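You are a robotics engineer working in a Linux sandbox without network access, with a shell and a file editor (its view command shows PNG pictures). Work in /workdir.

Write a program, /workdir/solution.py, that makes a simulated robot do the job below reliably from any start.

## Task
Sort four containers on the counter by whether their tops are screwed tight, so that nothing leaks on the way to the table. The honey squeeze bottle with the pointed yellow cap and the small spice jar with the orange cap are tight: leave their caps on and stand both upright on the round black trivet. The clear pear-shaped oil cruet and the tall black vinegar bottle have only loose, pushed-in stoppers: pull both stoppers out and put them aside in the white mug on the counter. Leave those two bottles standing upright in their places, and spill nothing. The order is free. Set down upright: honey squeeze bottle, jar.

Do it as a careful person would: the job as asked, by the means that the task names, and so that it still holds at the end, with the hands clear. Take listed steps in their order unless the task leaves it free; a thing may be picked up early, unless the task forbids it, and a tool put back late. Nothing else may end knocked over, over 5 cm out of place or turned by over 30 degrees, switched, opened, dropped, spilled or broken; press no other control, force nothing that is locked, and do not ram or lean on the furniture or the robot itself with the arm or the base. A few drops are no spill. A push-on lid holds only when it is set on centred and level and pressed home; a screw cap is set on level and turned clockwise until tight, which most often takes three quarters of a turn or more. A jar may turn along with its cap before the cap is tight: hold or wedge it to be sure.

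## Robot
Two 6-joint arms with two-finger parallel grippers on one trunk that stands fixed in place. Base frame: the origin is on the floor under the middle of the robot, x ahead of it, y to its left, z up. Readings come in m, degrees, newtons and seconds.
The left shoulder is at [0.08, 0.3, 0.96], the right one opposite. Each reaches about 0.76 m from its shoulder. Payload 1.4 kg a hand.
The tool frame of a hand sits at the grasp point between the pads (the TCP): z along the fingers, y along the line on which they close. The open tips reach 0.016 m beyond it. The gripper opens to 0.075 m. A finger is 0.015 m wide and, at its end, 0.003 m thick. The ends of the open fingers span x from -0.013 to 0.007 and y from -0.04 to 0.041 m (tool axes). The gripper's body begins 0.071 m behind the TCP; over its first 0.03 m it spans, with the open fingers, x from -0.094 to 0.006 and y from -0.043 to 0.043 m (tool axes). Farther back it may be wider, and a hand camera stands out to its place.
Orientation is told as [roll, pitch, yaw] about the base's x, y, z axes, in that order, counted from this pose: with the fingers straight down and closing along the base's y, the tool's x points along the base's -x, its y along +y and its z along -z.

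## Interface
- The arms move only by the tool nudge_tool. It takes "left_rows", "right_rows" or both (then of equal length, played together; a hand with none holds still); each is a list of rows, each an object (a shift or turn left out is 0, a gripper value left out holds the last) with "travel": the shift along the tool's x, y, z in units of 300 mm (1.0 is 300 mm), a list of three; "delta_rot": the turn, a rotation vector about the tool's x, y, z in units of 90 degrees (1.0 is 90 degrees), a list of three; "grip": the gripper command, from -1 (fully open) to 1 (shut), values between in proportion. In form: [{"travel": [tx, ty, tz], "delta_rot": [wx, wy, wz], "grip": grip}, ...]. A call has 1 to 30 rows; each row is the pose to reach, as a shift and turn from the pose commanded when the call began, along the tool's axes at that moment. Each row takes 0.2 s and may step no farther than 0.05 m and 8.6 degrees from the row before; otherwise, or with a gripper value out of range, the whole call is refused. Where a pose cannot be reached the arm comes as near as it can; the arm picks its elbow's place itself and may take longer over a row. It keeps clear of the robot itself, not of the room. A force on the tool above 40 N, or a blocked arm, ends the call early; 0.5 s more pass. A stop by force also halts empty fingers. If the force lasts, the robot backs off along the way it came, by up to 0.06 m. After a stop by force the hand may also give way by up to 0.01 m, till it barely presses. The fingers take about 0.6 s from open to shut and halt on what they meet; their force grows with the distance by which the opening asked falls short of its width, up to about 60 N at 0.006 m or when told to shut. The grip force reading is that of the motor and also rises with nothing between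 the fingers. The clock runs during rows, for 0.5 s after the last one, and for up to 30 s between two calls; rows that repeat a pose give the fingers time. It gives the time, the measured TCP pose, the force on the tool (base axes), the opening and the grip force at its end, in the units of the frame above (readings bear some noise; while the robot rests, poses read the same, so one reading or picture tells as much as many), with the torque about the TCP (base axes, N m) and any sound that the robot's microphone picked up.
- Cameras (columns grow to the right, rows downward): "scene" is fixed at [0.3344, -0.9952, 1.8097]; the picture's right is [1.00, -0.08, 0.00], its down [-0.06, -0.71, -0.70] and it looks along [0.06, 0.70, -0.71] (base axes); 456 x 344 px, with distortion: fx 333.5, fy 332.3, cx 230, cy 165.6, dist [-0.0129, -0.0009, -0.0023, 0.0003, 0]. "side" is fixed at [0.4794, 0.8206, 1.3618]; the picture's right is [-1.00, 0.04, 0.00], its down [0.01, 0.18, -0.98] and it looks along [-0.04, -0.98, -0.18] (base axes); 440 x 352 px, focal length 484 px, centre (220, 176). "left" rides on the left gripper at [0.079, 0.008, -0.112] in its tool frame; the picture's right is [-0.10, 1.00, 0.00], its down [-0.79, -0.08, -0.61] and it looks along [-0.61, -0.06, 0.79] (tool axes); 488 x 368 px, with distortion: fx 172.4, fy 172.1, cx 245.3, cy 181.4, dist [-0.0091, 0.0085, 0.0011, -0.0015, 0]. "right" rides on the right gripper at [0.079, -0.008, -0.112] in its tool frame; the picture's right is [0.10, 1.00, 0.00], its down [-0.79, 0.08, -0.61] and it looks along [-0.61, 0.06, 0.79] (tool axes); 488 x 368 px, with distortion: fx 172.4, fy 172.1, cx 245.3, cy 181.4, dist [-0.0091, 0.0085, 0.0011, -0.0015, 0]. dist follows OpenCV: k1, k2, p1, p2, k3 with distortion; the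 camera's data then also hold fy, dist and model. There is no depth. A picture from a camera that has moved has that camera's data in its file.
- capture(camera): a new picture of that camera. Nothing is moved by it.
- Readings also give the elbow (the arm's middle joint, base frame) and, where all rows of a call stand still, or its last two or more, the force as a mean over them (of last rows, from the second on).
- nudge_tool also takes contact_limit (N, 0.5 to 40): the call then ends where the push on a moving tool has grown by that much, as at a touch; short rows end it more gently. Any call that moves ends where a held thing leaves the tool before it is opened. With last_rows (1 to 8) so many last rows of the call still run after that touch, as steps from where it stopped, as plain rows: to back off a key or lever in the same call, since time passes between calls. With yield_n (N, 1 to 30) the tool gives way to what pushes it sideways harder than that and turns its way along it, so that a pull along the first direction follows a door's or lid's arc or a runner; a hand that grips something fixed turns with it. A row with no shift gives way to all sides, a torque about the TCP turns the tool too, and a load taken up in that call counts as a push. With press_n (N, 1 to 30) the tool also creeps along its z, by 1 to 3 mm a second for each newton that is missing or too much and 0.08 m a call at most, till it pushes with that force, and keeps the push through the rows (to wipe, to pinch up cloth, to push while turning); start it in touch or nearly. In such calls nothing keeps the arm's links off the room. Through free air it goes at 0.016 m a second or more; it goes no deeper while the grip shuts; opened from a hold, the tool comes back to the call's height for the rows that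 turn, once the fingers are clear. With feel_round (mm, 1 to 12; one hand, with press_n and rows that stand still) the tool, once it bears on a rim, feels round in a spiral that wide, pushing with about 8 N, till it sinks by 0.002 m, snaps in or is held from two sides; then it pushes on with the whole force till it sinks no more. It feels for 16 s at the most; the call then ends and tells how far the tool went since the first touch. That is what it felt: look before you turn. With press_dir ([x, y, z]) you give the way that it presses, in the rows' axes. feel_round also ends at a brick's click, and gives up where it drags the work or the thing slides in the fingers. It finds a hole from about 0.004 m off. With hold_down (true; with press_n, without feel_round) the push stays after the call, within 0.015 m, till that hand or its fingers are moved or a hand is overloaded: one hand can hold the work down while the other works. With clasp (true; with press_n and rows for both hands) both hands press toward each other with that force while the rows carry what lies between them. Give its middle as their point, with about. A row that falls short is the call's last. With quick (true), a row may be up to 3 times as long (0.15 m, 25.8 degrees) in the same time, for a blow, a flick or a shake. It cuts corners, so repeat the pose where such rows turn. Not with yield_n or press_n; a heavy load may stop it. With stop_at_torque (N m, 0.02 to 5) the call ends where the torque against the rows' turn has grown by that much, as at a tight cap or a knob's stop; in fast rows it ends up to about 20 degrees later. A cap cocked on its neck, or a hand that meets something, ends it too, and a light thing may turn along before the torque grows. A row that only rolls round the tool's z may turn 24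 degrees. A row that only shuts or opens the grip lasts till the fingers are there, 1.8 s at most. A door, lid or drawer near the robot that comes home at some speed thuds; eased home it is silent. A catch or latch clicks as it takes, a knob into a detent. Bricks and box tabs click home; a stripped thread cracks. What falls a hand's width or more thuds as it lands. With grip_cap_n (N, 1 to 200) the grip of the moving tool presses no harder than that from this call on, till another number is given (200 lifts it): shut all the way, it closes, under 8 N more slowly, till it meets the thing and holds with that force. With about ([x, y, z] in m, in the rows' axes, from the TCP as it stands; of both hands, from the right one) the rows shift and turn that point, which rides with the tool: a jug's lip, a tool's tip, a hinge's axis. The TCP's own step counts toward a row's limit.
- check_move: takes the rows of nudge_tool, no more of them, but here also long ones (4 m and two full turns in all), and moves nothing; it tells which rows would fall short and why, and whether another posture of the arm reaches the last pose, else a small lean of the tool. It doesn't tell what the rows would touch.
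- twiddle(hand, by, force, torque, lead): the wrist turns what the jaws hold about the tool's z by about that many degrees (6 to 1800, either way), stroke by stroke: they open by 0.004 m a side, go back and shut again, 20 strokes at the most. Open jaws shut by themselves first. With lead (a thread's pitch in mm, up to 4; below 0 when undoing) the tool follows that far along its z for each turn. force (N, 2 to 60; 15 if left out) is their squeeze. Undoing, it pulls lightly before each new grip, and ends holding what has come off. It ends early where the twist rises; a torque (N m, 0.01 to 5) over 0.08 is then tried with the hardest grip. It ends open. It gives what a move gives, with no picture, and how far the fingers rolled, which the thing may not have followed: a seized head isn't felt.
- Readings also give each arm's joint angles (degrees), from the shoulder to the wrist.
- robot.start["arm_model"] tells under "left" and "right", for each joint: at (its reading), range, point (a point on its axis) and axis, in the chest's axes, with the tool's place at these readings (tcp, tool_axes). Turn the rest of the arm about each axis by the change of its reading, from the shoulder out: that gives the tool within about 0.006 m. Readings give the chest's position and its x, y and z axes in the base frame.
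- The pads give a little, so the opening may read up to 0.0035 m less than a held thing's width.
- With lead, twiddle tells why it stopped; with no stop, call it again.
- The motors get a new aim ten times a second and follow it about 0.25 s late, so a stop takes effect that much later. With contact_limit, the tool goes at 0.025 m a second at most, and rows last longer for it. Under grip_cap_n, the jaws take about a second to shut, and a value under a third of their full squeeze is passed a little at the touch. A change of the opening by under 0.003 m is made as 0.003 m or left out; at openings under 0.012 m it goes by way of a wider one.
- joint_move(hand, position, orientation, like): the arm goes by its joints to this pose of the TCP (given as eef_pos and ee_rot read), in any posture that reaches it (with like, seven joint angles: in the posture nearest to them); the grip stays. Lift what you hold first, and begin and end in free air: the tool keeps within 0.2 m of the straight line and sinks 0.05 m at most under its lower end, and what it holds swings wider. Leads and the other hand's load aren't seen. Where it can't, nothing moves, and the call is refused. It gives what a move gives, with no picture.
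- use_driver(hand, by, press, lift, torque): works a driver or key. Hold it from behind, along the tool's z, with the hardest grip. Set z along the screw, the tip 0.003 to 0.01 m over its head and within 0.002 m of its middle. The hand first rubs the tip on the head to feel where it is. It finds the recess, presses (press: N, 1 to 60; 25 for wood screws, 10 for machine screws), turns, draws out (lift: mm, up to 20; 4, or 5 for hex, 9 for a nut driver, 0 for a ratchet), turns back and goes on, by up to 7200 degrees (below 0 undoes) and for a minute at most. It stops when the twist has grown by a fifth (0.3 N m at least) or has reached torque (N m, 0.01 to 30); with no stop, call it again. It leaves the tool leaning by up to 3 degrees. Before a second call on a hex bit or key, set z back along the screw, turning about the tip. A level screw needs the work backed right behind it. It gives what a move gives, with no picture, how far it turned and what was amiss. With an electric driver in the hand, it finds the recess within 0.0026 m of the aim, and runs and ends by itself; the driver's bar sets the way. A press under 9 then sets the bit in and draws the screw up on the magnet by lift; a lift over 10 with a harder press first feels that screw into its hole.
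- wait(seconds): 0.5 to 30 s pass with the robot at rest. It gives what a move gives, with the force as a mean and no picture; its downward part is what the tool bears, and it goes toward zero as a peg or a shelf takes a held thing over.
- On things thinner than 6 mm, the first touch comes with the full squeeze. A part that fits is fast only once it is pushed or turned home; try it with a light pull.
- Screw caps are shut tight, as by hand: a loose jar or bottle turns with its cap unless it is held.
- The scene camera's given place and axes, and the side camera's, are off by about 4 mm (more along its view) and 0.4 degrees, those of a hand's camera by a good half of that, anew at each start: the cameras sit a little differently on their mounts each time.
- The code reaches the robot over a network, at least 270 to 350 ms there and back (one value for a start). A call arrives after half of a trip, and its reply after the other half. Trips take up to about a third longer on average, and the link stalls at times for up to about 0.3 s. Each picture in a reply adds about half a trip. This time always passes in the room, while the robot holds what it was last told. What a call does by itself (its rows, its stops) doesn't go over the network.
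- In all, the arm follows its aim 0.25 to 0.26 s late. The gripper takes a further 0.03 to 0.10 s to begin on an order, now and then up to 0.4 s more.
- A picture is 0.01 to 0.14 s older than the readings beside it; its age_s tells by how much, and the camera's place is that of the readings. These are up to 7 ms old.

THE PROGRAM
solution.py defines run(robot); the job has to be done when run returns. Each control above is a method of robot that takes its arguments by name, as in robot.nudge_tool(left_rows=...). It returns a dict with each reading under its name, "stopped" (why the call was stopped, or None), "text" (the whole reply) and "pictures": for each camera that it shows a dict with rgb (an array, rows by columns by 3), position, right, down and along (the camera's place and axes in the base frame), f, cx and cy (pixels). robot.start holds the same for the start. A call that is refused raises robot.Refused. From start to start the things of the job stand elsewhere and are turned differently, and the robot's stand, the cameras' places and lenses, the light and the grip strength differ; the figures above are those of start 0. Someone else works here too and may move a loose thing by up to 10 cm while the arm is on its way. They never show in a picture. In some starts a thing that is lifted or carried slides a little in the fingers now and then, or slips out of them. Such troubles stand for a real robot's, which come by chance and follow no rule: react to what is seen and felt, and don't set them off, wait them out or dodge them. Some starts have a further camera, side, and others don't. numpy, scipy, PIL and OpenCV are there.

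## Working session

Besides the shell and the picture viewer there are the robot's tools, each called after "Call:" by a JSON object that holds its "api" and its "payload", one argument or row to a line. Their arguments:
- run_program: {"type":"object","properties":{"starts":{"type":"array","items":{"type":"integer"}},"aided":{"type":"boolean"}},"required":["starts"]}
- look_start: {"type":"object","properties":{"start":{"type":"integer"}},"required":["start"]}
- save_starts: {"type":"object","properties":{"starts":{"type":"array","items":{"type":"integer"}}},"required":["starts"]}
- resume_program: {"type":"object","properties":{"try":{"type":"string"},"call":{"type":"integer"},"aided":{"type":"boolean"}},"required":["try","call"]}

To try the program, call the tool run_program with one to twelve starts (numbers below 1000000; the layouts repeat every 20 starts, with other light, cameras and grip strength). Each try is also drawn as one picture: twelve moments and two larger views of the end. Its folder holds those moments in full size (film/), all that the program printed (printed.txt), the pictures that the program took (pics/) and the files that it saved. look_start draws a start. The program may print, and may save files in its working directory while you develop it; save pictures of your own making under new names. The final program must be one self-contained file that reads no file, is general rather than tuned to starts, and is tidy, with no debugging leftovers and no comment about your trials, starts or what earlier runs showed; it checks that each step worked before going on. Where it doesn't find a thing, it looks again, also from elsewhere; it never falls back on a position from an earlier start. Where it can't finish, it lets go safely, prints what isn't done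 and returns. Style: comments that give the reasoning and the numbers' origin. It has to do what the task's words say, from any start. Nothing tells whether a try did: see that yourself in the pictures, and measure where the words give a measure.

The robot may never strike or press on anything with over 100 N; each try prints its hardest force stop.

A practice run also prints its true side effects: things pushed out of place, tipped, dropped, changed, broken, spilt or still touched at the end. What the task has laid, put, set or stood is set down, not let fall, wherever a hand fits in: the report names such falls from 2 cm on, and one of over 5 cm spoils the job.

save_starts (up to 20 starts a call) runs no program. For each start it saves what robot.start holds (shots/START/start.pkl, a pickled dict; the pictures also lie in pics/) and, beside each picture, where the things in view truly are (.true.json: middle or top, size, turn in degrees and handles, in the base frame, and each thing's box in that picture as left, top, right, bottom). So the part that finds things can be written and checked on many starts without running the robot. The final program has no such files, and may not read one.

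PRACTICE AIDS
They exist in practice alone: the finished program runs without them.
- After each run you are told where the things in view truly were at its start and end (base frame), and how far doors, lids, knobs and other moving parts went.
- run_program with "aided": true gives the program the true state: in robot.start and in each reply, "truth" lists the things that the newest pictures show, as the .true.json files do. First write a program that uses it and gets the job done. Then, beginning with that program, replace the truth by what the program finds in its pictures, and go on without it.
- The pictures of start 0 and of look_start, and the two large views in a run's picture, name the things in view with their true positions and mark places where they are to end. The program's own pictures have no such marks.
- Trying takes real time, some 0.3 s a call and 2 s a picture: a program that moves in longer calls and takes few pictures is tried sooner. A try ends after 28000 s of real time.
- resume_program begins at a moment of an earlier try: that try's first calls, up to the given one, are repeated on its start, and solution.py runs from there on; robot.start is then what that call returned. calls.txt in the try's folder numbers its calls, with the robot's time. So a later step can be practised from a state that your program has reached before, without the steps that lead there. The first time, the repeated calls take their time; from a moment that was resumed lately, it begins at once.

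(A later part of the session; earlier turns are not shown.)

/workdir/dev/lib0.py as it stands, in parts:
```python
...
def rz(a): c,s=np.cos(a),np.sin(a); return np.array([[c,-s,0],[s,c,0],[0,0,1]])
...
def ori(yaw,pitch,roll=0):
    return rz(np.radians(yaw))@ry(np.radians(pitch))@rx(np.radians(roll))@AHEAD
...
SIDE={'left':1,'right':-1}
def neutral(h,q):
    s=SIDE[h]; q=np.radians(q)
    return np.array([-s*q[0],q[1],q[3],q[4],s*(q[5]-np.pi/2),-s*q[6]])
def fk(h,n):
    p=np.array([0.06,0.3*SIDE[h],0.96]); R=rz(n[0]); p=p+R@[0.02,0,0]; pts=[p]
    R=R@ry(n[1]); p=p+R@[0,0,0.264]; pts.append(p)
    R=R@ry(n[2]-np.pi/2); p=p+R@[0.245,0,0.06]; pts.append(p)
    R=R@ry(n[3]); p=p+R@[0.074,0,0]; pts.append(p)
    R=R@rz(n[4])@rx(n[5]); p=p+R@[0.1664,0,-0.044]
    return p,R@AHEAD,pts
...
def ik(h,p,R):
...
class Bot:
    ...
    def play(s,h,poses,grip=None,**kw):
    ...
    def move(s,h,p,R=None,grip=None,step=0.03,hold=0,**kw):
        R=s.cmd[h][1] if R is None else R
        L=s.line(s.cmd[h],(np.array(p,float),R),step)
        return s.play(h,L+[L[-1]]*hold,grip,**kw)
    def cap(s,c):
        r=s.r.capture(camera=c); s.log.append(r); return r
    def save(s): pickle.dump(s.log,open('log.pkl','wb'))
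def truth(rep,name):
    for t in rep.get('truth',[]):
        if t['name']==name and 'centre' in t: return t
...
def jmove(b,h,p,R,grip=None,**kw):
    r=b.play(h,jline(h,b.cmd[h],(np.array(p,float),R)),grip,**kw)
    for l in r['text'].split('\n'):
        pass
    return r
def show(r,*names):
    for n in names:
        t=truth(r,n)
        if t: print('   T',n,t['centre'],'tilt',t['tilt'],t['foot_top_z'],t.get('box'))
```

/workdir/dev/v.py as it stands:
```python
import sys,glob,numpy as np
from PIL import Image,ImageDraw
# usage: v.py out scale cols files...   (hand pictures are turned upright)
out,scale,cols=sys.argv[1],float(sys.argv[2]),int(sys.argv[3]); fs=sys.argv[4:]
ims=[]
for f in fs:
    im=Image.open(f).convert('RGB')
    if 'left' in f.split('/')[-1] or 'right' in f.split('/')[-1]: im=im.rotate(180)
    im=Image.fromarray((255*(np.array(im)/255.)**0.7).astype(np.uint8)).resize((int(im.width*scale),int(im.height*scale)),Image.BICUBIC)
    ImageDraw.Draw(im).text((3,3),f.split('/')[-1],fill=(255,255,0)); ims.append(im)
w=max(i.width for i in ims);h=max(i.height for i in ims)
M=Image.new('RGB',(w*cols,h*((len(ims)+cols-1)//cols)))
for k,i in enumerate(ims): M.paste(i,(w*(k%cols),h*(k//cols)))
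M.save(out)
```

View /workdir/dev/z.png

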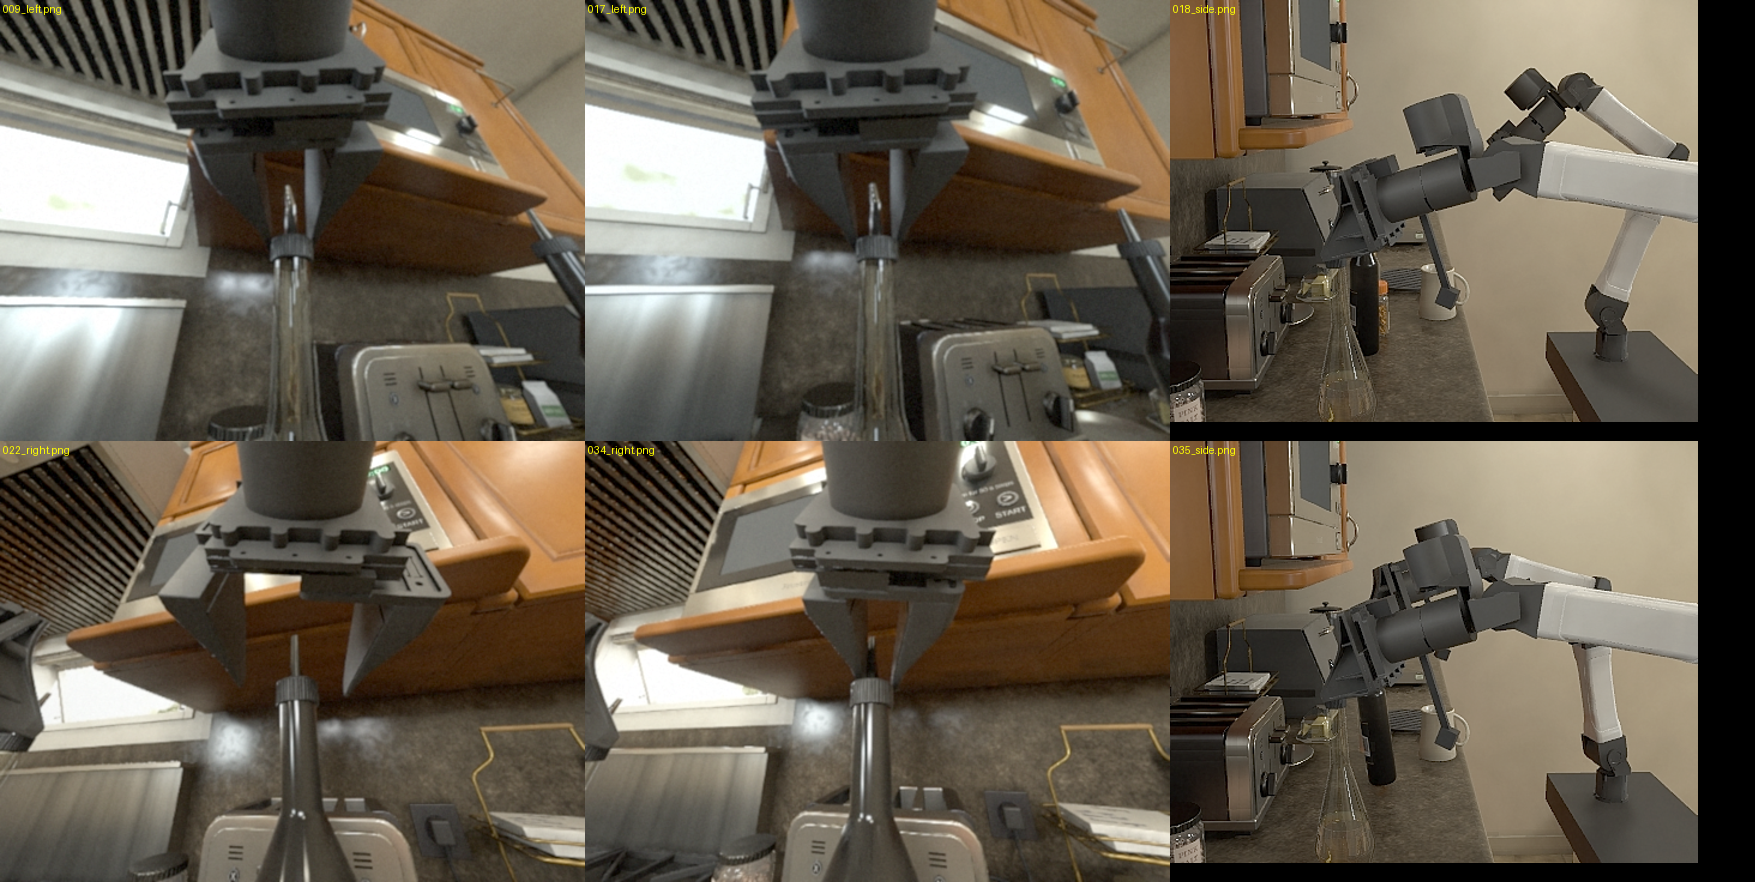

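```bash
cd /workdir; cat >> dev/lib0.py <<'E'
def jac(h,n):
    p0,R0,_=fk(h,n); J=np.zeros((6,6))
    for i in range(6):
        m=n.copy(); m[i]+=1e-5; p,R,_=fk(h,m)
        J[:3,i]=(p-p0)/1e-5; J[3:,i]=Rot.from_matrix(R@R0.T).as_rotvec()/1e-5
    return J
E
cat > dev/a1.py <<'E'
exec(open('dev/lib0.py').read())
L=[r for r in pickle.load(open('runs/007_start0/log.pkl','rb')) if 'time' in r]
for h,c,yaw,i0 in (('left',np.array([0.575,0.113,1.174]),-20,5),('right',np.array([0.561,-0.175,1.204]),14,14)):
    for k in range(7):
        r=L[i0+k]; n=neutral(h,r[h+'_joint angles']); nc=ik(h,c+[0,0,0.01*k],ori(yaw,10))
        J=jac(h,n); W=np.r_[r[h+'_contact_force'],r[h+'_moment']]
        print(r['time'],np.round(np.degrees(nc-n),2),'tau',np.round(-J.T@W,2),'lever',np.round(J[2],3))
E
python3 dev/a1.py
```

```text
13.5 [ 0.06  0.75 -1.07  0.32 -0.36  0.01] tau [-0.06  1.15  0.23 -0.1   0.04 -0.01] lever [ 0.    -0.525 -0.478 -0.229  0.     0.   ]
15.6 [ 0.06  0.17 -1.38 -0.19 -0.36 -0.09] tau [ 0.6  -0.64 -1.92 -1.21  0.22  0.05] lever [ 0.    -0.526 -0.475 -0.227  0.     0.   ]
17.1 [-0.04 -0.21 -1.64 -1.15 -0.26 -0.09] tau [ 0.39 -1.03 -2.02 -1.2   0.11  0.05] lever [ 0.    -0.526 -0.471 -0.224  0.     0.   ]
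18.6 [-0.04 -0.67 -1.68 -2.35 -0.26 -0.09] tau [ 0.07 -2.14 -2.95 -1.69  0.    0.04] lever [ 0.    -0.526 -0.466 -0.221  0.     0.   ]
20.1 [-0.04 -0.7  -2.32 -3.38 -0.26 -0.09] tau [-0.25 -2.71 -4.82 -3.13 -0.06  0.01] lever [ 0.    -0.524 -0.461 -0.218  0.     0.   ]
21.6 [ 0.06 -0.89 -2.49 -4.62 -0.26 -0.09] tau [-0.34 -2.6  -2.68 -1.4  -0.13 -0.05] lever [ 0.    -0.523 -0.455 -0.215  0.     0.   ]
23.1 [ 0.06 -0.92 -2.34 -4.54 -0.26 -0.09] tau [-0.07 -3.38 -4.29 -2.63 -0.01  0.  ] lever [ 0.    -0.524 -0.451 -0.215  0.     0.   ]
32.8 [ 0.11  0.48 -0.43 -0.26  0.49  1.  ] tau [ 0.03  0.06 -0.17 -0.23 -0.01  0.14] lever [ 0.    -0.494 -0.472 -0.229 -0.    -0.001]
34.8 [ 0.21  0.14 -1.42  0.18  0.49  1.  ] tau [ 0.24 -1.87 -2.82 -1.53  0.16  0.13] lever [ 0.    -0.496 -0.469 -0.227 -0.    -0.001]
36.3 [ 0.21 -0.58 -1.19 -1.12  0.49  0.9 ] tau [-0.23 -2.25 -4.17 -2.6  -0.05  0.12] lever [ 0.    -0.497 -0.464 -0.224 -0.    -0.001]
37.8 [ 0.21 -0.58 -1.66 -2.56  0.39  0.7 ] tau [ 0.19 -3.1  -5.06 -3.18  0.11  0.13] lever [ 0.    -0.495 -0.458 -0.221 -0.    -0.001]
39.3 [ 0.31 -0.74 -2.16 -3.7   0.19  0.7 ] tau [-0.7  -2.6  -3.63 -2.21 -0.19  0.04] lever [ 0.    -0.494 -0.451 -0.218 -0.    -0.001]
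40.8 [ 0.31 -0.93 -1.93 -4.24  0.19  0.7 ] tau [-0.28 -2.93 -3.77 -2.32 -0.07  0.01] lever [ 0.    -0.494 -0.445 -0.217 -0.    -0.001]
42.3 [ 0.21 -1.13 -1.55 -4.42  0.19  0.6 ] tau [-0.06 -4.17 -5.37 -3.4   0.04  0.09] lever [ 0.    -0.495 -0.439 -0.217 -0.    -0.   ]
```

```bash
cd /workdir; cat >> dev/lib0.py <<'E'
KP=np.array([80,80,80,10,10,10.])
def loaded(h,p,R,F):
    n=ik(h,p,R); return fk(h,n+jac(h,n)[:3].T@np.array(F,float)/KP)[:2]
def both(b,tl,tr,n=2,**kw):
    rows={}
    for h,t in (('left',tl),('right',tr)):
        p0,R0=b.cmd[h]; rv=Rot.from_matrix(R0.T@t[1]).as_rotvec()
        rows[h+'_rows']=b.rows(h,[(p0+(t[0]-p0)*k/n,R0@Rot.from_rotvec(rv*k/n).as_matrix()) for k in range(1,n+1)]); b.cmd[h]=t
    r=b.last=b.r.nudge_tool(**rows,**kw); b.log.append(r)
    for h in SIDE: print('  ',h,r[h+'_eef_pos'],r[h+'_ee_rot'],'F',r[h+'_contact_force'],r[h+'_opening'],'dq',np.round(np.degrees(ik(h,*b.cmd[h])-neutral(h,r[h+'_joint angles'])),1) if ik(h,*b.cmd[h]) is not None else None)
    ex=[l for l in r['text'].split('\n') if not l.startswith(('left_','right_','chest','time','left joints','right joints'))]
    if ex: print('   !!',ex)
    return r
E
cat > dev/e6.py <<'E'
def run(robot):
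    b=Bot(robot)
    jmove(b,'left',[0.30,0.30,1.2],ori(0,45))
    jmove(b,'right',[0.30,-0.30,1.2],ori(0,45))
    n='balsamic vinegar bottle'
    c=np.array([0.557,-0.175,1.08]); RL=ori(-44,5); pl=c+RL[:,2]*0.008
    jmove(b,'left',[0.3,0.08,1.12],ori(-44,10))
    b.move('left',c-RL[:,2]*0.08,RL); b.cap('left')
    b.move('left',pl,RL); b.cap('left')
    b.play('left',[b.cmd['left']]*2,grip=1,grip_cap_n=40); r=b.cap('left'); show(r,n+' stopper',n)
    c=np.array([0.557,-0.175,1.201]); RR=ori(14,10); pr=c+[0.002,0.001,0.002]
    jmove(b,'right',c-RR[:,2]*0.08,RR); 
    jmove(b,'right',pr,RR); b.cap('right')
    b.play('right',[b.cmd['right']]*2,grip=1,grip_cap_n=40); r=b.cap('right'); show(r,n+' stopper',n); b.cap('scene')
    for F in np.arange(2,26,1.):
        print('F',F)
        r=both(b,loaded('left',pl,RL,[0,0,-max(0,F-1)]),loaded('right',pr,RR,[0,0,F])); show(r,n+' stopper',n)
        if r['right_eef_pos'][2]>pr[2]+0.03 or r['stopped']: break
    b.cap('right'); b.cap('scene'); b.cap('side')
    b.save()
E
cat dev/lib0.py dev/e6.py > solution.py
```

```text
(no output)
```

Call:
{"api": "run_program", "payload": {
  "starts": [0],
  "aided": true
}}

```text
start 0: the program ran to its end; ended at 46 s after 31 calls; force stops 0; side effects: vinegar is still touched; picture: runs/008_start0/film.png
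truly, at the start (base frame, m): honey bottle middle [0.563, -0.388, 0.997], turned 94.0 degrees; trivet top [0.483, -0.575, 0.948], turned -148.0 degrees; turmeric jar middle [0.539, -0.254, 0.98], turned 28.0 degrees; olive oil cruet middle [0.571, 0.113, 1.047], turned -157.0 degrees; olive oil cruet stopper middle [0.571, 0.113, 1.184], turned -157.0 degrees; white mug middle [0.402, -0.361, 0.981], turned 15.0 degrees; balsamic vinegar bottle middle [0.557, -0.175, 1.062], turned -144.0 degrees; balsamic vinegar bottle stopper middle [0.557, -0.175, 1.21], turned -144.0 degrees; trivet middle [0.483, -0.575, 0.939], turned -148.0 degrees; rear right burner knob middle [0.308, 0.424, 0.774], turned to 0.0 degrees (shut 0.0, open 180.0); front right burner knob middle [0.308, 0.511, 0.774], turned to 0.0 degrees (shut 0.0, open 180.0); honey bottle cap middle [0.563, -0.388, 1.075], turned 94.0 degrees; turmeric jar cap middle [0.539, -0.254, 1.024], turned 28.0 degrees; right burner grate middle [0.65, 0.401, 0.917], turned -90.0 degrees; far right drawer middle [0.568, -0.503, 0.806], slid to 0.0 (shut 0.0, open 0.38); rear middle burner knob middle [0.308, 0.663, 0.774], turned to 0.0 degrees (shut 0.0, open 180.0)
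truly, at the end (base frame, m): honey bottle middle [0.563, -0.388, 0.997], turned 94.0 degrees; trivet top [0.483, -0.575, 0.948], turned -148.0 degrees; turmeric jar middle [0.539, -0.254, 0.98], turned 28.0 degrees; olive oil cruet middle [0.571, 0.113, 1.047], turned -157.0 degrees; olive oil cruet stopper middle [0.571, 0.113, 1.184], turned -157.0 degrees; white mug middle [0.402, -0.361, 0.981], turned 15.0 degrees; balsamic vinegar bottle middle [0.559, -0.175, 1.063], turned -146.0 degrees; balsamic vinegar bottle stopper middle [0.56, -0.174, 1.211], turned -152.0 degrees; turmeric jar cap middle [0.539, -0.254, 1.024], turned 28.0 degrees; microwave stop button middle [0.609, -0.279, 1.437], slid to -0.0 (shut 0.0, open 0.002); microwave door button middle [0.617, -0.291, 1.389], turned to -0.0 degrees (shut 0.0, open 12.0); right toaster cancel button middle [0.71, -0.203, 1.042], slid to -0.0 (shut 0.0, open 0.002); right browning dial middle [0.703, -0.203, 0.993], turned to 25.0 degrees (shut -125.0, open 125.0); microwave start button middle [0.609, -0.319, 1.437], slid to -0.0 (shut 0.0, open 0.002); microwave time dial middle [0.602, -0.299, 1.499], turned to 0.0 degrees (shut 0.0, open 330.0); left toaster cancel button middle [0.71, -0.063, 1.042], slid to -0.0 (shut 0.0, open 0.002)
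truly, parts that move: rear right burner knob turns from 0 (shut) to 180 (open) degrees: 0 at the start, 0 to 0 on the way, 0 at the end; front right burner knob turns from 0 (shut) to 180 (open) degrees: 0 at the start, 0 to 0 on the way, 0 at the end; far right drawer slides from 0 (shut) to 380 (open) mm: 0 at the start, 0 to 0 on the way, 0 at the end; rear middle burner knob turns from 0 (shut) to 180 (open) degrees: 0 at the start, 0 to 0 on the way, 0 at the end; microwave door button turns from 0 (shut) to 12 (open) degrees: -0 at the start, -0 to -0 on the way, -0 at the end; microwave start button slides from 0 (shut) to 2 (open) mm: -0 at the start, -0 to -0 on the way, -0 at the end; microwave stop button slides from 0 (shut) to 2 (open) mm: -0 at the start, -0 to -0 on the way, -0 at the end; microwave time dial turns from 0 (shut) to 330 (open) degrees: 0 at the start, 0 to 0 on the way, 0 at the end
[-0.   4.3  2.8  9.9 -0.3 -0.9]
   right [0.5607, -0.1819, 1.2072] [-8.6, -80.7, 21.2] F [-0.6, -0.9, -8.3] 0.0194 dq [  0.4  -2.9  -3.1 -11.2   1.1   1.2]
   T balsamic vinegar bottle stopper [0.558, -0.176, 1.21] tilt 0 [1.182, 1.237] None
   T balsamic vinegar bottle [0.558, -0.176, 1.063] tilt 0 [0.93, 1.195] None
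F 10.0
   left [0.5626, -0.1773, 1.0789] [9.6, -84.3, -53.3] F [-7.5, 7.4, 5.9] 0.0498 dq [-0.1  4.7  2.9 11.3 -0.2 -1. ]
   right [0.5609, -0.1822, 1.2076] [-8.9, -80.7, 21.4] F [-0.1, -1.9, -11.1] 0.0194 dq [  0.4  -3.3  -3.4 -12.5   1.1   1.2]
   T balsamic vinegar bottle stopper [0.559, -0.176, 1.21] tilt 0 [1.182, 1.237] None
   T balsamic vinegar bottle [0.558, -0.176, 1.063] tilt 0 [0.93, 1.195] None
F 11.0
   left [0.5621, -0.1778, 1.0784] [9.9, -84.1, -53.7] F [-2.9, 2.3, 9.4] 0.0498 dq [-0.   5.2  3.4 12.5 -0.2 -1. ]
   right [0.5609, -0.1823, 1.2081] [-9.6, -80.8, 22.1] F [-2.8, -2.5, -12.5] 0.0192 dq [  0.4  -3.7  -3.6 -13.8   1.2   1.3]
   T balsamic vinegar bottle stopper [0.559, -0.176, 1.21] tilt 0 [1.182, 1.237] None
   T balsamic vinegar bottle [0.558, -0.176, 1.063] tilt 0 [0.93, 1.195] None
F 12.0
   left [0.5621, -0.1784, 1.0777] [11.0, -84.5, -54.9] F [1.9, -1.4, 12.5] 0.0498 dq [-0.   5.8  3.1 14.7 -0.2 -1.1]
   right [0.5608, -0.1828, 1.2085] [-10.9, -80.9, 23.3] F [0.6, -0.7, -10.3] 0.0192 dq [  0.4  -4.   -4.1 -15.    1.1   1.5]
   T balsamic vinegar bottle stopper [0.559, -0.177, 1.21] tilt 0 [1.182, 1.237] None
   T balsamic vinegar bottle [0.558, -0.177, 1.063] tilt 0 [0.93, 1.195] None
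F 13.0
   left [0.5619, -0.1783, 1.0772] [12.2, -84.0, -56.1] F [0.4, 1.2, 12.5] 0.0496 dq [-0.   6.1  4.1 15.3 -0.2 -1.3]
   right [0.5609, -0.1829, 1.2088] [-11.1, -80.9, 23.5] F [-2.1, -1.6, -15.3] 0.0192 dq [  0.4  -4.4  -4.3 -16.3   1.2   1.5]
   T balsamic vinegar bottle stopper [0.559, -0.177, 1.21] tilt 0 [1.182, 1.237] None
   T balsamic vinegar bottle [0.558, -0.177, 1.063] tilt 0 [0.93, 1.195] None
F 14.0
   left [0.5653, -0.1777, 1.0843] [27.0, -86.4, -70.5] F [-8.6, 8.1, 0.1] 0.0492 dq [-0.1  6.9  3.  20.3 -0.5 -1.7]
   right [0.5314, -0.1862, 1.3706] [-179.6, -71.2, -167.5] F [0.4, 0.3, -0.1] 0.0 dq [ 0.2  0.5  0.9 -0.7  0.7  0.5]
   !! ['heard: pop', 'stopped in row 2 (right hand): the held thing left the tool; the commanded pose is now the measured one']
   T balsamic vinegar bottle stopper [0.56, -0.176, 1.211] tilt 1 [1.183, 1.239] None
   T balsamic vinegar bottle [0.559, -0.176, 1.063] tilt 1 [0.93, 1.196] None
```

```bash
cd /workdir; head -30 runs/008_start0/printed.txt; python3 dev/v.py dev/z.png 1.2 3 $(ls runs/008_start0/pics/*.png | grep -v /000_ | sed -n '1p;3p;4p;5p;6p;7p')
```

```text
left t=2.1 real=1.6 cmd=[0.3 0.3 1.2] err=[ 0.6 -1.2 -3.2] rot=[ 0.1449  0.8996 -0.1597] F=[0.7, 0.0, 2.9] open=0.075 gf=0.1 stop=None
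right t=4.9 real=1.9 cmd=[ 0.3 -0.3  1.2] err=[-0.4 -2.6 -3.9] rot=[-0.1427  1.     -0.1402] F=[0.8, -1.8, -0.4] open=0.075 gf=0.0 stop=None
left t=7.6 real=1.8 cmd=[0.3  0.08 1.12] err=[0.5 2.9 0.1] rot=[0.0927 0.4614 0.3221] F=[2.9, 0.7, 3.1] open=0.075 gf=0.0 stop=None
left t=10.5 real=2.2 cmd=[ 0.4997 -0.1196  1.087 ] err=[-1.5718  2.4388  1.0275] rot=[ 0.0154 -0.1561 -0.1052] F=[1.2, 0.9, 1.3] open=0.075 gf=0.0 stop=None
left t=12.5 real=1.3 cmd=[ 0.5627 -0.1805  1.0793] err=[-2.2328  3.6361  5.7972] rot=[-0.3463 -0.5014 -0.1044] F=[-10.0, 9.3, -2.4] open=0.075 gf=0.1 stop=None
left t=15.3 real=2.6 cmd=[ 0.5627 -0.1805  1.0793] err=[-1.0328  3.8361  5.6972] rot=[-0.3578 -0.6321  0.2921] F=[-5.0, 5.0, 0.0] open=0.0505 gf=34.4 stop=None
   T balsamic vinegar bottle stopper [0.556, -0.176, 1.21] tilt 0 [1.182, 1.237] None
   T balsamic vinegar bottle [0.557, -0.175, 1.063] tilt 0 [0.93, 1.195] None
right t=18.7 real=3.6 cmd=[ 0.4806 -0.1941  1.2149] err=[-1.8556 -3.5403  3.5081] rot=[-0.0672 -0.2235 -0.0896] F=[-0.5, -0.5, 0.7] open=0.075 gf=0.2 stop=None
right t=20.2 real=2.1 cmd=[ 0.559 -0.174  1.203] err=[-1.8 -0.8 -3.6] rot=[-0.2887  0.5451  0.2129] F=[-6.0, -1.7, -4.3] open=0.075 gf=0.0 stop=None
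right t=24.1 real=5.1 cmd=[ 0.559 -0.174  1.203] err=[ 1.4 -4.6  0.5] rot=[-0.9973 -0.4025 -0.8069] F=[-2.0, -1.2, 0.6] open=0.0198 gf=35.2 stop=None
   T balsamic vinegar bottle stopper [0.558, -0.173, 1.21] tilt 1 [1.182, 1.238] None
   T balsamic vinegar bottle [0.557, -0.175, 1.063] tilt 1 [0.93, 1.196] None
F 2.0
   left [0.5626, -0.1765, 1.0848] [5.7, -85.4, -49.3] F [-4.3, 4.2, -0.3] 0.05 dq [-0.1  1.6 -0.7  1.8 -0.4 -0.5]
   right [0.5602, -0.1792, 1.2044] [-6.7, -80.2, 19.5] F [-2.5, -0.6, -4.7] 0.0196 dq [ 0.2 -0.7 -0.7 -2.4  1.   0.9]
   T balsamic vinegar bottle stopper [0.558, -0.174, 1.21] tilt 1 [1.182, 1.238] None
   T balsamic vinegar bottle [0.557, -0.175, 1.063] tilt 1 [0.93, 1.196] None
F 3.0
   left [0.563, -0.1762, 1.0838] [6.4, -85.2, -50.0] F [-4.2, 4.9, 0.6] 0.05 dq [-0.2  1.9 -0.   2.8 -0.3 -0.6]
   right [0.5603, -0.1794, 1.2048] [-7.2, -80.3, 20.0] F [-1.1, -0.6, -2.9] 0.0196 dq [ 0.2 -0.9 -1.  -3.7  1.1  1. ]
   T balsamic vinegar bottle stopper [0.558, -0.174, 1.21] tilt 0 [1.182, 1.238] None
   T balsamic vinegar bottle [0.557, -0.175, 1.063] tilt 1 [0.93, 1.196] None
F 4.0
   left [0.5628, -0.1767, 1.0833] [7.2, -84.9, -50.8] F [-2.4, 4.3, 2.9] 0.05 dq [-0.1  2.2  0.7  3.5 -0.3 -0.7]
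   right [0.5605, -0.1803, 1.2054] [-7.3, -80.4, 20.0] F [2.7, -1.2, -0.7] 0.0196 dq [ 0.2 -1.3 -1.4 -4.9  1.1  1. ]
   T balsamic vinegar bottle stopper [0.558, -0.174, 1.21] tilt 0 [1.182, 1.238] None
   T balsamic vinegar bottle [0.558, -0.175, 1.063] tilt 0 [0.93, 1.195] None
F 5.0
   left [0.5629, -0.1767, 1.0826] [7.8, -84.9, -51.5] F [-5.0, 4.7, 3.4] 0.05 dq [-0.1  2.7  1.   5.1 -0.2 -0.7]
```

View /workdir/dev/z.png

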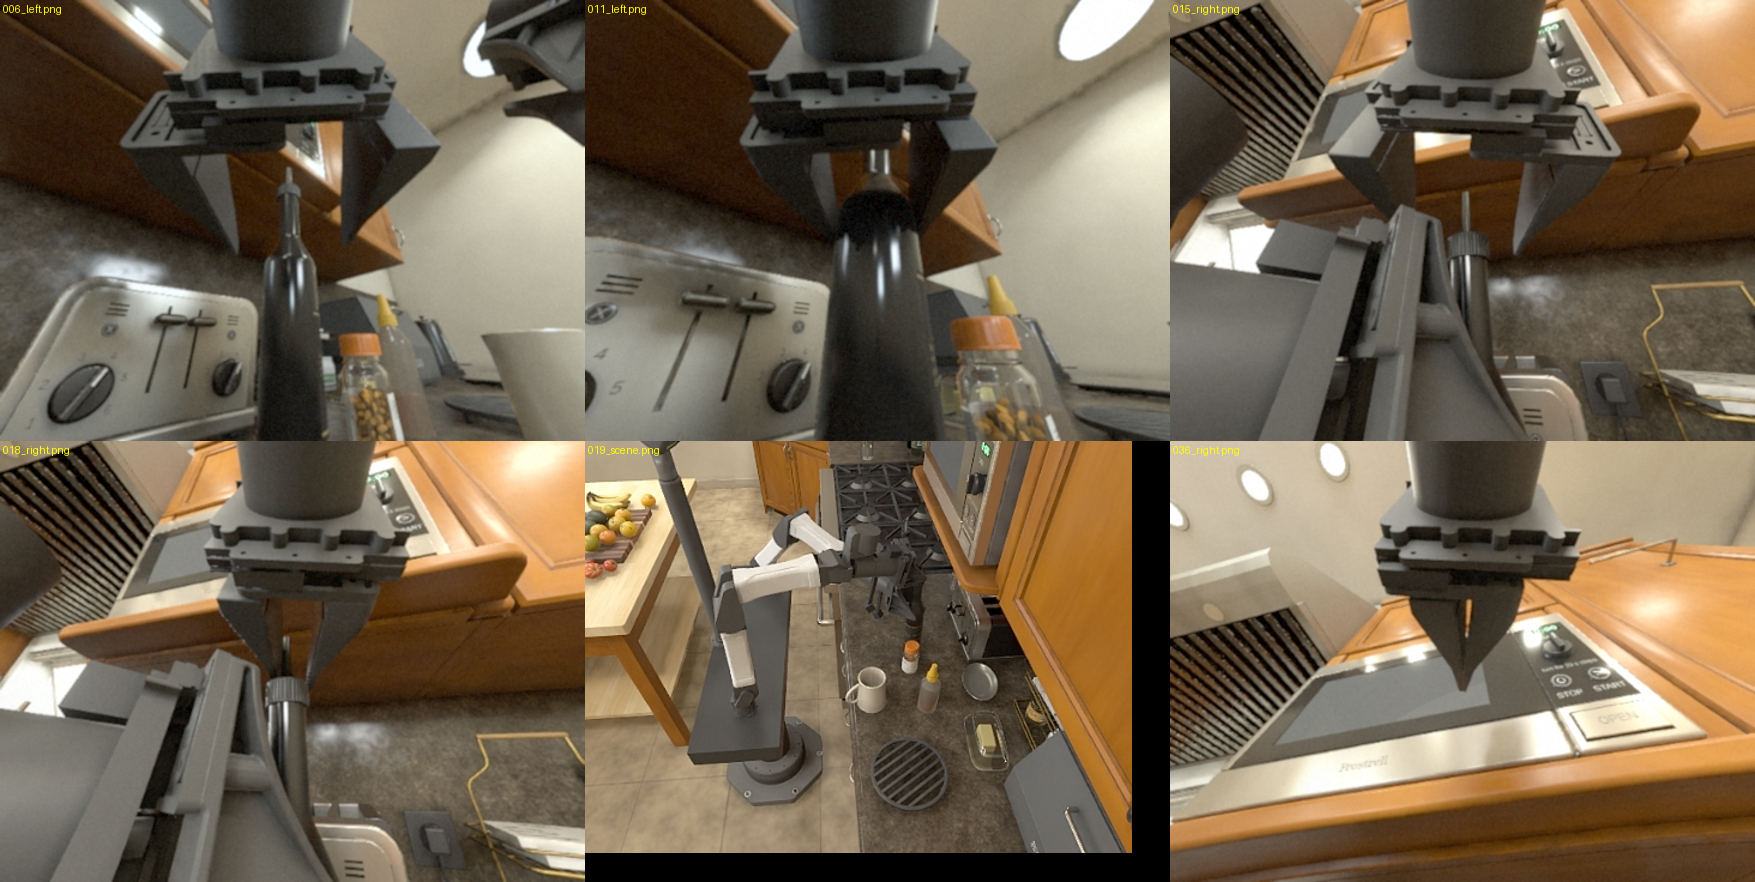

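```bash
cd /workdir; cat runs/008_start0/calls.txt | sed -n 8,14p; cat > dev/e7.py <<'E'
def run(robot):
    b=Bot(robot)
    n='balsamic vinegar bottle'
    c=np.array([0.557,-0.175,1.08]); RL=ori(-44,5); pl=c+RL[:,2]*0.008
    b.cmd['left']=(pl,RL); b.cmd['right']=(np.array([0.3,-0.3,1.2]),ori(0,45))
    c=np.array([0.557,-0.175,1.201]); RR=ori(14,10); pr=c+[0.006,0.001,-0.008]
    jmove(b,'right',pr-RR[:,2]*0.08,RR); 
    jmove(b,'right',pr,RR); b.cap('right')
    b.play('right',[b.cmd['right']]*2,grip=1,grip_cap_n=60); r=b.cap('right'); show(r,n+' stopper',n)
    for F in np.arange(3,26,1.):
        print('F',F)
        r=both(b,loaded('left',pl,RL,[0,0,-max(0,F-1)]),loaded('right',pr,RR,[0,0,F])); show(r,n+' stopper',n)
        if r['right_eef_pos'][2]>pr[2]+0.03 or r['stopped']: break
    b.cap('right'); b.cap('scene')
    b.move('left',pl,RL)
    m=np.array([0.418,-0.357,1.032])
    jmove(b,'right',[0.42,-0.33,1.25],ori(-5,20))
    R=ori(-9,60)
    jmove(b,'right',m+[0,0,0.08],R); r=b.cap('right'); show(r,n+' stopper')
    jmove(b,'right',m+[0.005,0,0.0],R); r=b.cap('right'); show(r,n+' stopper'); b.cap('scene')
    b.play('right',[b.cmd['right']]*3,grip=0.05); 
    jmove(b,'right',m+[0,0,0.08],R); r=b.cap('right'); show(r,n+' stopper')
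    b.play('left',[b.cmd['left']]*3,grip=-1); b.move('left',pl-RL[:,2]*0.1,RL)
    b.save()
E
cat dev/lib0.py dev/e7.py > solution.py
```

```text
8 15.3 s nudge_tool
9 15.8 s capture
10 18.7 s nudge_tool
11 20.2 s nudge_tool
12 20.6 s capture
13 24.1 s nudge_tool
14 24.4 s capture
```

Call:
{"api": "resume_program", "payload": {
  "try": "008_start0",
  "call": 8,
  "aided": true
}}

```text
start 0: the program ran to its end; ended at 58 s after 31 calls; force stops 0; side effects: none; picture: runs/009_start0/film.png
truly, at the start (base frame, m): honey bottle middle [0.563, -0.388, 0.997], turned 94.0 degrees; trivet top [0.483, -0.575, 0.948], turned -148.0 degrees; turmeric jar middle [0.539, -0.254, 0.98], turned 28.0 degrees; olive oil cruet middle [0.571, 0.113, 1.047], turned -157.0 degrees; olive oil cruet stopper middle [0.571, 0.113, 1.184], turned -157.0 degrees; white mug middle [0.402, -0.361, 0.981], turned 15.0 degrees; balsamic vinegar bottle middle [0.557, -0.175, 1.062], turned -144.0 degrees; balsamic vinegar bottle stopper middle [0.557, -0.175, 1.21], turned -144.0 degrees; trivet middle [0.483, -0.575, 0.939], turned -148.0 degrees; rear right burner knob middle [0.308, 0.424, 0.774], turned to 0.0 degrees (shut 0.0, open 180.0); front right burner knob middle [0.308, 0.511, 0.774], turned to 0.0 degrees (shut 0.0, open 180.0); honey bottle cap middle [0.563, -0.388, 1.075], turned 94.0 degrees; turmeric jar cap middle [0.539, -0.254, 1.024], turned 28.0 degrees; right burner grate middle [0.65, 0.401, 0.917], turned -90.0 degrees; far right drawer middle [0.568, -0.503, 0.806], slid to 0.0 (shut 0.0, open 0.38); rear middle burner knob middle [0.308, 0.663, 0.774], turned to 0.0 degrees (shut 0.0, open 180.0)
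truly, at the end (base frame, m): honey bottle middle [0.563, -0.388, 0.997], turned 94.0 degrees; trivet top [0.483, -0.575, 0.948], turned -148.0 degrees; turmeric jar middle [0.539, -0.254, 0.98], turned 28.0 degrees; olive oil cruet middle [0.571, 0.113, 1.047], turned -157.0 degrees; olive oil cruet stopper middle [0.571, 0.113, 1.184], turned -157.0 degrees; white mug middle [0.402, -0.361, 0.981], turned 15.0 degrees; balsamic vinegar bottle middle [0.556, -0.176, 1.063], turned -148.0 degrees; balsamic vinegar bottle stopper middle [0.433, -0.358, 0.963], turned -157.0 degrees; honey bottle cap middle [0.563, -0.388, 1.075], turned 94.0 degrees; turmeric jar cap middle [0.539, -0.254, 1.024], turned 28.0 degrees; left toaster cancel button middle [0.71, -0.063, 1.042], slid to -0.0 (shut 0.0, open 0.002); left browning dial middle [0.703, -0.063, 0.993], turned to 25.0 degrees (shut -125.0, open 125.0); right toaster cancel button middle [0.71, -0.203, 1.042], slid to -0.0 (shut 0.0, open 0.002); right browning dial middle [0.703, -0.203, 0.993], turned to 25.0 degrees (shut -125.0, open 125.0); trivet middle [0.483, -0.575, 0.939], turned -148.0 degrees; right top drawer middle [0.568, -0.036, 0.806], slid to 0.0 (shut 0.0, open 0.38)
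truly, parts that move: rear right burner knob turns from 0 (shut) to 180 (open) degrees: 0 at the start, 0 to 0 on the way, 0 at the end; front right burner knob turns from 0 (shut) to 180 (open) degrees: 0 at the start, 0 to 0 on the way, 0 at the end; far right drawer slides from 0 (shut) to 380 (open) mm: 0 at the start, 0 to 0 on the way, 0 at the end; rear middle burner knob turns from 0 (shut) to 180 (open) degrees: 0 at the start, 0 to 0 on the way, 0 at the end; microwave door button turns from 0 (shut) to 12 (open) degrees: -0 at the start, -0 to -0 on the way, -0 at the end; microwave start button slides from 0 (shut) to 2 (open) mm: -0 at the start, -0 to -0 on the way, -0 at the end; microwave stop button slides from 0 (shut) to 2 (open) mm: -0 at the start, -0 to -0 on the way, -0 at the end; microwave time dial turns from 0 (shut) to 330 (open) degrees: 0 at the start, 0 to 0 on the way, 0 at the end
4.  -15.6   1.1   1.9]
   T balsamic vinegar bottle stopper [0.559, -0.179, 1.21] tilt 1 [1.182, 1.238] None
   T balsamic vinegar bottle [0.558, -0.178, 1.063] tilt 1 [0.93, 1.196] None
F 13.0
   left [0.5623, -0.1799, 1.0769] [15.7, -84.6, -59.8] F [-4.3, 3.9, 9.9] 0.0494 dq [ 0.1  6.   3.7 16.5 -0.1 -1.5]
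   right [0.5639, -0.181, 1.1963] [-12.1, -80.2, 24.9] F [-4.3, -0.4, -16.8] 0.0272 dq [  0.3  -4.4  -4.3 -17.    1.    1.9]
   T balsamic vinegar bottle stopper [0.56, -0.18, 1.21] tilt 1 [1.182, 1.238] None
   T balsamic vinegar bottle [0.558, -0.178, 1.063] tilt 1 [0.93, 1.196] None
F 14.0
   left [0.5651, -0.1767, 1.0759] [17.9, -84.1, -61.5] F [-1.0, 2.6, 12.1] 0.0485 dq [-0.1  6.4  4.2 17.2 -0.4 -1.8]
   right [0.5377, -0.1843, 1.3598] [-178.6, -71.3, -168.0] F [-2.0, -0.4, 0.4] 0.0272 dq [ 0.3  0.4  0.7 -0.6  0.2  0.6]
   !! ['heard: pop']
   T balsamic vinegar bottle stopper [0.524, -0.185, 1.378] tilt 29 [1.345, 1.41] None
   T balsamic vinegar bottle [0.56, -0.175, 1.063] tilt 2 [0.93, 1.197] None
left t=42.9 real=4.2 cmd=[ 0.5627 -0.1805  1.0793] err=[6.0672 4.4361 5.4972] rot=[ 0.507  -1.6902  0.833 ] F=[-6.7, 6.1, -0.3] open=0.0483 gf=35.8 stop=None
right t=45.6 real=5.0 cmd=[ 0.42 -0.33  1.25] err=[ 4.  -0.1 -3. ] rot=[ 0.3167  0.0702 -0.0545] F=[2.7, 1.6, 4.7] open=0.0272 gf=59.7 stop=None
right t=47.7 real=4.0 cmd=[ 0.418 -0.357  1.112] err=[-3.   0.9  1.8] rot=[ 0.3261 -0.1535  0.0003] F=[-4.3, 1.0, -6.4] open=0.0272 gf=59.7 stop=None
   T balsamic vinegar bottle stopper [0.427, -0.358, 1.127] tilt 50 [1.095, 1.159] None
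right t=49.8 real=3.2 cmd=[ 0.423 -0.357  1.032] err=[-0.5 -0.3 -0.3] rot=[ 0.438   0.5375 -0.0018] F=[5.8, -0.6, 3.2] open=0.0272 gf=59.8 stop=None
   T balsamic vinegar bottle stopper [0.435, -0.359, 1.043] tilt 51 [1.011, 1.075] None
right t=52.7 real=2.7 cmd=[ 0.423 -0.357  1.032] err=[-1.1  0.  -0.7] rot=[ 0.1095  0.6914 -0.    ] F=[4.9, -1.7, 1.2] open=0.0352 gf=0.0 stop=None
right t=54.2 real=1.9 cmd=[ 0.418 -0.357  1.112] err=[-0.5  0.3  2. ] rot=[-0.0315 -0.1975 -0.1   ] F=[-4.9, 0.8, -5.9] open=0.0352 gf=0.0 stop=None
   T balsamic vinegar bottle stopper [0.433, -0.358, 0.963] tilt 0 [0.936, 0.991] None
left t=56.5 real=1.9 cmd=[ 0.5627 -0.1805  1.0793] err=[4.5672 2.7361 4.9972] rot=[ 0.0004 -0.8873  0.8733] F=[-4.9, 4.7, -2.0] open=0.075 gf=0.1 stop=None
left t=58.2 real=1.7 cmd=[ 0.4911 -0.1113  1.088 ] err=[ 4.5274  0.0346 -5.0183] rot=[0.8208 0.1551 0.5788] F=[7.1, -6.2, 2.2] open=0.075 gf=0.1 stop=None
```

```bash
cd /workdir; cat runs/009_start0/calls.txt | sed -n 9,14p; cat > dev/e8.py <<'E'
def wrench(h,p,R,F,M):
    n=ik(h,p,R); return fk(h,n+jac(h,n).T@np.r_[F,M]/KP)[:2]
def run(robot):
    b=Bot(robot)
    n='balsamic vinegar bottle'
    c=np.array([0.557,-0.175,1.08]); RL=ori(-44,5); pl=c+RL[:,2]*0.008
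    c=np.array([0.557,-0.175,1.201]); RR=ori(14,10); pr=c+[0.006,0.001,-0.008]
    b.cmd['left']=(pl,RL); b.cmd['right']=(pr,RR)
    ax=rz(np.radians(14))@[1,0,0]
    for F,M in [(3,0),(3,.5),(3,1),(3,1.5),(3,2),(3,1),(3,0),(3,-1),(3,-2),(3,0),(7,0),(7,1),(7,2),(7,0),(7,-1),(7,-2),(7,0)]:
        print('F',F,M)
        r=both(b,loaded('left',pl,RL,[0,0,-max(0,F+2)]),wrench('right',pr,RR,[0,0,F],ax*M),n=4); show(r,n+' stopper',n); print(r['right_moment'])
        if r['right_eef_pos'][2]>pr[2]+0.03 or r['stopped']: return
    for a in (15,30,0,-15,0):
        print('twist',a)
        r=both(b,loaded('left',pl,RL,[0,0,-9]),wrench('right',pr,ori(14+a,10),[0,0,7],ax*0),n=6); show(r,n+' stopper',n); print(r['right_moment'],truth(r,n+' stopper')['yaw'],truth(r,n)['yaw'])
        if r['right_eef_pos'][2]>pr[2]+0.03 or r['stopped']: return
E
cat dev/lib0.py dev/e8.py > solution.py
```

```text
9 18.1 s nudge_tool
10 19.6 s nudge_tool
11 19.9 s capture
12 21.8 s nudge_tool
13 22.2 s capture
14 23.7 s nudge_tool
```

Call:
{"api": "resume_program", "payload": {
  "try": "009_start0",
  "call": 12,
  "aided": true
}}

```text
start 0: the program ran to its end; ended at 62 s after 22 calls; force stops 0; side effects: vinegar is still touched; vinegar/cap is still touched; picture: runs/010_start0/film.png
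truly, at the start (base frame, m): honey bottle middle [0.563, -0.388, 0.997], turned 94.0 degrees; trivet top [0.483, -0.575, 0.948], turned -148.0 degrees; turmeric jar middle [0.539, -0.254, 0.98], turned 28.0 degrees; olive oil cruet middle [0.571, 0.113, 1.047], turned -157.0 degrees; olive oil cruet stopper middle [0.571, 0.113, 1.184], turned -157.0 degrees; white mug middle [0.402, -0.361, 0.981], turned 15.0 degrees; balsamic vinegar bottle middle [0.557, -0.175, 1.062], turned -144.0 degrees; balsamic vinegar bottle stopper middle [0.557, -0.175, 1.21], turned -144.0 degrees; trivet middle [0.483, -0.575, 0.939], turned -148.0 degrees; rear right burner knob middle [0.308, 0.424, 0.774], turned to 0.0 degrees (shut 0.0, open 180.0); front right burner knob middle [0.308, 0.511, 0.774], turned to 0.0 degrees (shut 0.0, open 180.0); honey bottle cap middle [0.563, -0.388, 1.075], turned 94.0 degrees; turmeric jar cap middle [0.539, -0.254, 1.024], turned 28.0 degrees; right burner grate middle [0.65, 0.401, 0.917], turned -90.0 degrees; far right drawer middle [0.568, -0.503, 0.806], slid to 0.0 (shut 0.0, open 0.38); rear middle burner knob middle [0.308, 0.663, 0.774], turned to 0.0 degrees (shut 0.0, open 180.0)
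truly, at the end (base frame, m): honey bottle middle [0.563, -0.388, 0.997], turned 94.0 degrees; trivet top [0.483, -0.575, 0.948], turned -148.0 degrees; turmeric jar middle [0.539, -0.254, 0.98], turned 28.0 degrees; olive oil cruet middle [0.571, 0.113, 1.047], turned -157.0 degrees; olive oil cruet stopper middle [0.571, 0.113, 1.184], turned -157.0 degrees; white mug middle [0.402, -0.361, 0.981], turned 15.0 degrees; balsamic vinegar bottle middle [0.555, -0.174, 1.064], turned -155.0 degrees; balsamic vinegar bottle stopper middle [0.566, -0.177, 1.211], turned -142.0 degrees; turmeric jar cap middle [0.539, -0.254, 1.024], turned 28.0 degrees; right toaster cancel button middle [0.71, -0.203, 1.042], slid to -0.0 (shut 0.0, open 0.002); right browning dial middle [0.703, -0.203, 0.993], turned to 25.0 degrees (shut -125.0, open 125.0); left toaster cancel button middle [0.71, -0.063, 1.042], slid to -0.0 (shut 0.0, open 0.002); left browning dial middle [0.703, -0.063, 0.993], turned to 25.0 degrees (shut -125.0, open 125.0); honey bottle cap middle [0.563, -0.388, 1.075], turned 94.0 degrees; microwave door button middle [0.617, -0.291, 1.389], turned to -0.0 degrees (shut 0.0, open 12.0); right toaster lever middle [0.794, -0.176, 1.027], slid to -0.0 (shut 0.0, open 0.056)
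truly, parts that move: rear right burner knob turns from 0 (shut) to 180 (open) degrees: 0 at the start, 0 to 0 on the way, 0 at the end; front right burner knob turns from 0 (shut) to 180 (open) degrees: 0 at the start, 0 to 0 on the way, 0 at the end; far right drawer slides from 0 (shut) to 380 (open) mm: 0 at the start, 0 to 0 on the way, 0 at the end; rear middle burner knob turns from 0 (shut) to 180 (open) degrees: 0 at the start, 0 to 0 on the way, 0 at the end; right toaster cancel button slides from 0 (shut) to 2 (open) mm: -0 at the start, -0 to -0 on the way, -0 at the end; right browning dial turns from -125 (shut) to 125 (open) degrees: 25 at the start, 25 to 25 on the way, 25 at the end; left toaster cancel button slides from 0 (shut) to 2 (open) mm: -0 at the start, -0 to -0 on the way, -0 at the end; left browning dial turns from -125 (shut) to 125 (open) degrees: 25 at the start, 25 to 25 on the way, 25 at the end
.1816, 1.1957] [-24.4, -79.3, 37.6] F [-1.7, -0.9, -8.9] 0.0268 dq [ 0.2 -2.4 -2.1 -9.2  0.9  4.3]
   T balsamic vinegar bottle stopper [0.561, -0.18, 1.21] tilt 2 [1.182, 1.239] None
   T balsamic vinegar bottle [0.555, -0.177, 1.063] tilt 2 [0.929, 1.197] None
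[-0.71, -0.11, 0.12]
twist 15
   left [0.5607, -0.1799, 1.0787] [21.6, -84.3, -65.5] F [-7.5, 7.4, 6.8] 0.0483 dq [ 0.4  4.8  2.5 12.1 -0.6 -2.1]
   right [0.5656, -0.1831, 1.1955] [-19.2, -79.8, 45.8] F [-4.6, 0.0, -11.2] 0.0268 dq [ 0.  -2.  -2.7 -8.3  3.   2.7]
   T balsamic vinegar bottle stopper [0.561, -0.182, 1.21] tilt 3 [1.182, 1.239] None
   T balsamic vinegar bottle [0.555, -0.178, 1.063] tilt 3 [0.929, 1.197] None
[-0.3, -0.2, -0.09] -128.0 -150.0
twist 30
   left [0.563, -0.1778, 1.0795] [16.4, -84.8, -59.6] F [0.3, -1.1, 9.2] 0.0483 dq [ 0.2  4.8  2.3 12.5 -1.1 -1.4]
   right [0.5692, -0.1803, 1.1953] [-17.3, -79.8, 58.8] F [-4.1, -0.9, -11.2] 0.0268 dq [-0.1 -2.2 -2.4 -6.7  3.6  2. ]
   T balsamic vinegar bottle stopper [0.563, -0.18, 1.211] tilt 3 [1.182, 1.239] None
   T balsamic vinegar bottle [0.556, -0.177, 1.064] tilt 3 [0.929, 1.198] None
[-0.28, -0.28, -0.13] -114.0 -149.0
twist 0
   left [0.5626, -0.1783, 1.0792] [24.6, -84.4, -69.1] F [-0.2, 0.5, 8.2] 0.0469 dq [-0.1  4.8  2.3 12.4  0.5 -2.4]
   right [0.5692, -0.178, 1.1965] [-19.7, -80.2, 34.1] F [11.6, 1.0, 0.4] 0.0268 dq [ 0.5 -3.3 -1.3 -8.5 -0.7  3.4]
   T balsamic vinegar bottle stopper [0.566, -0.177, 1.211] tilt 4 [1.182, 1.24] None
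   T balsamic vinegar bottle [0.555, -0.174, 1.064] tilt 4 [0.929, 1.199] None
[-0.44, 0.27, 0.26] -139.0 -156.0
twist -15
   left [0.5611, -0.1796, 1.0789] [32.6, -83.9, -77.7] F [-0.7, 1.6, 9.8] 0.0469 dq [-0.   4.8  2.3 12.4  1.  -3.4]
   right [0.5649, -0.1819, 1.1957] [-20.0, -80.2, 18.7] F [-4.3, -4.0, -14.1] 0.0268 dq [ 0.7 -2.3 -2.6 -7.7 -0.4  3.7]
   T balsamic vinegar bottle stopper [0.563, -0.18, 1.211] tilt 4 [1.182, 1.239] None
   T balsamic vinegar bottle [0.554, -0.176, 1.064] tilt 4 [0.929, 1.198] None
[-0.54, -0.34, 0.15] -155.0 -157.0
twist 0
   left [0.5629, -0.1776, 1.0788] [25.5, -84.3, -69.2] F [-1.8, 1.4, 9.0] 0.0469 dq [ 0.1  4.8  2.3 12.4 -0.6 -2.4]
   right [0.5694, -0.1803, 1.1959] [-19.9, -80.4, 32.1] F [-0.3, 0.2, -8.4] 0.0268 dq [-0.1 -3.2 -1.8 -8.1  2.1  3. ]
   T balsamic vinegar bottle stopper [0.566, -0.177, 1.211] tilt 4 [1.182, 1.24] None
   T balsamic vinegar bottle [0.555, -0.174, 1.064] tilt 4 [0.929, 1.199] None
[-0.57, -0.13, -0.15] -142.0 -155.0
```

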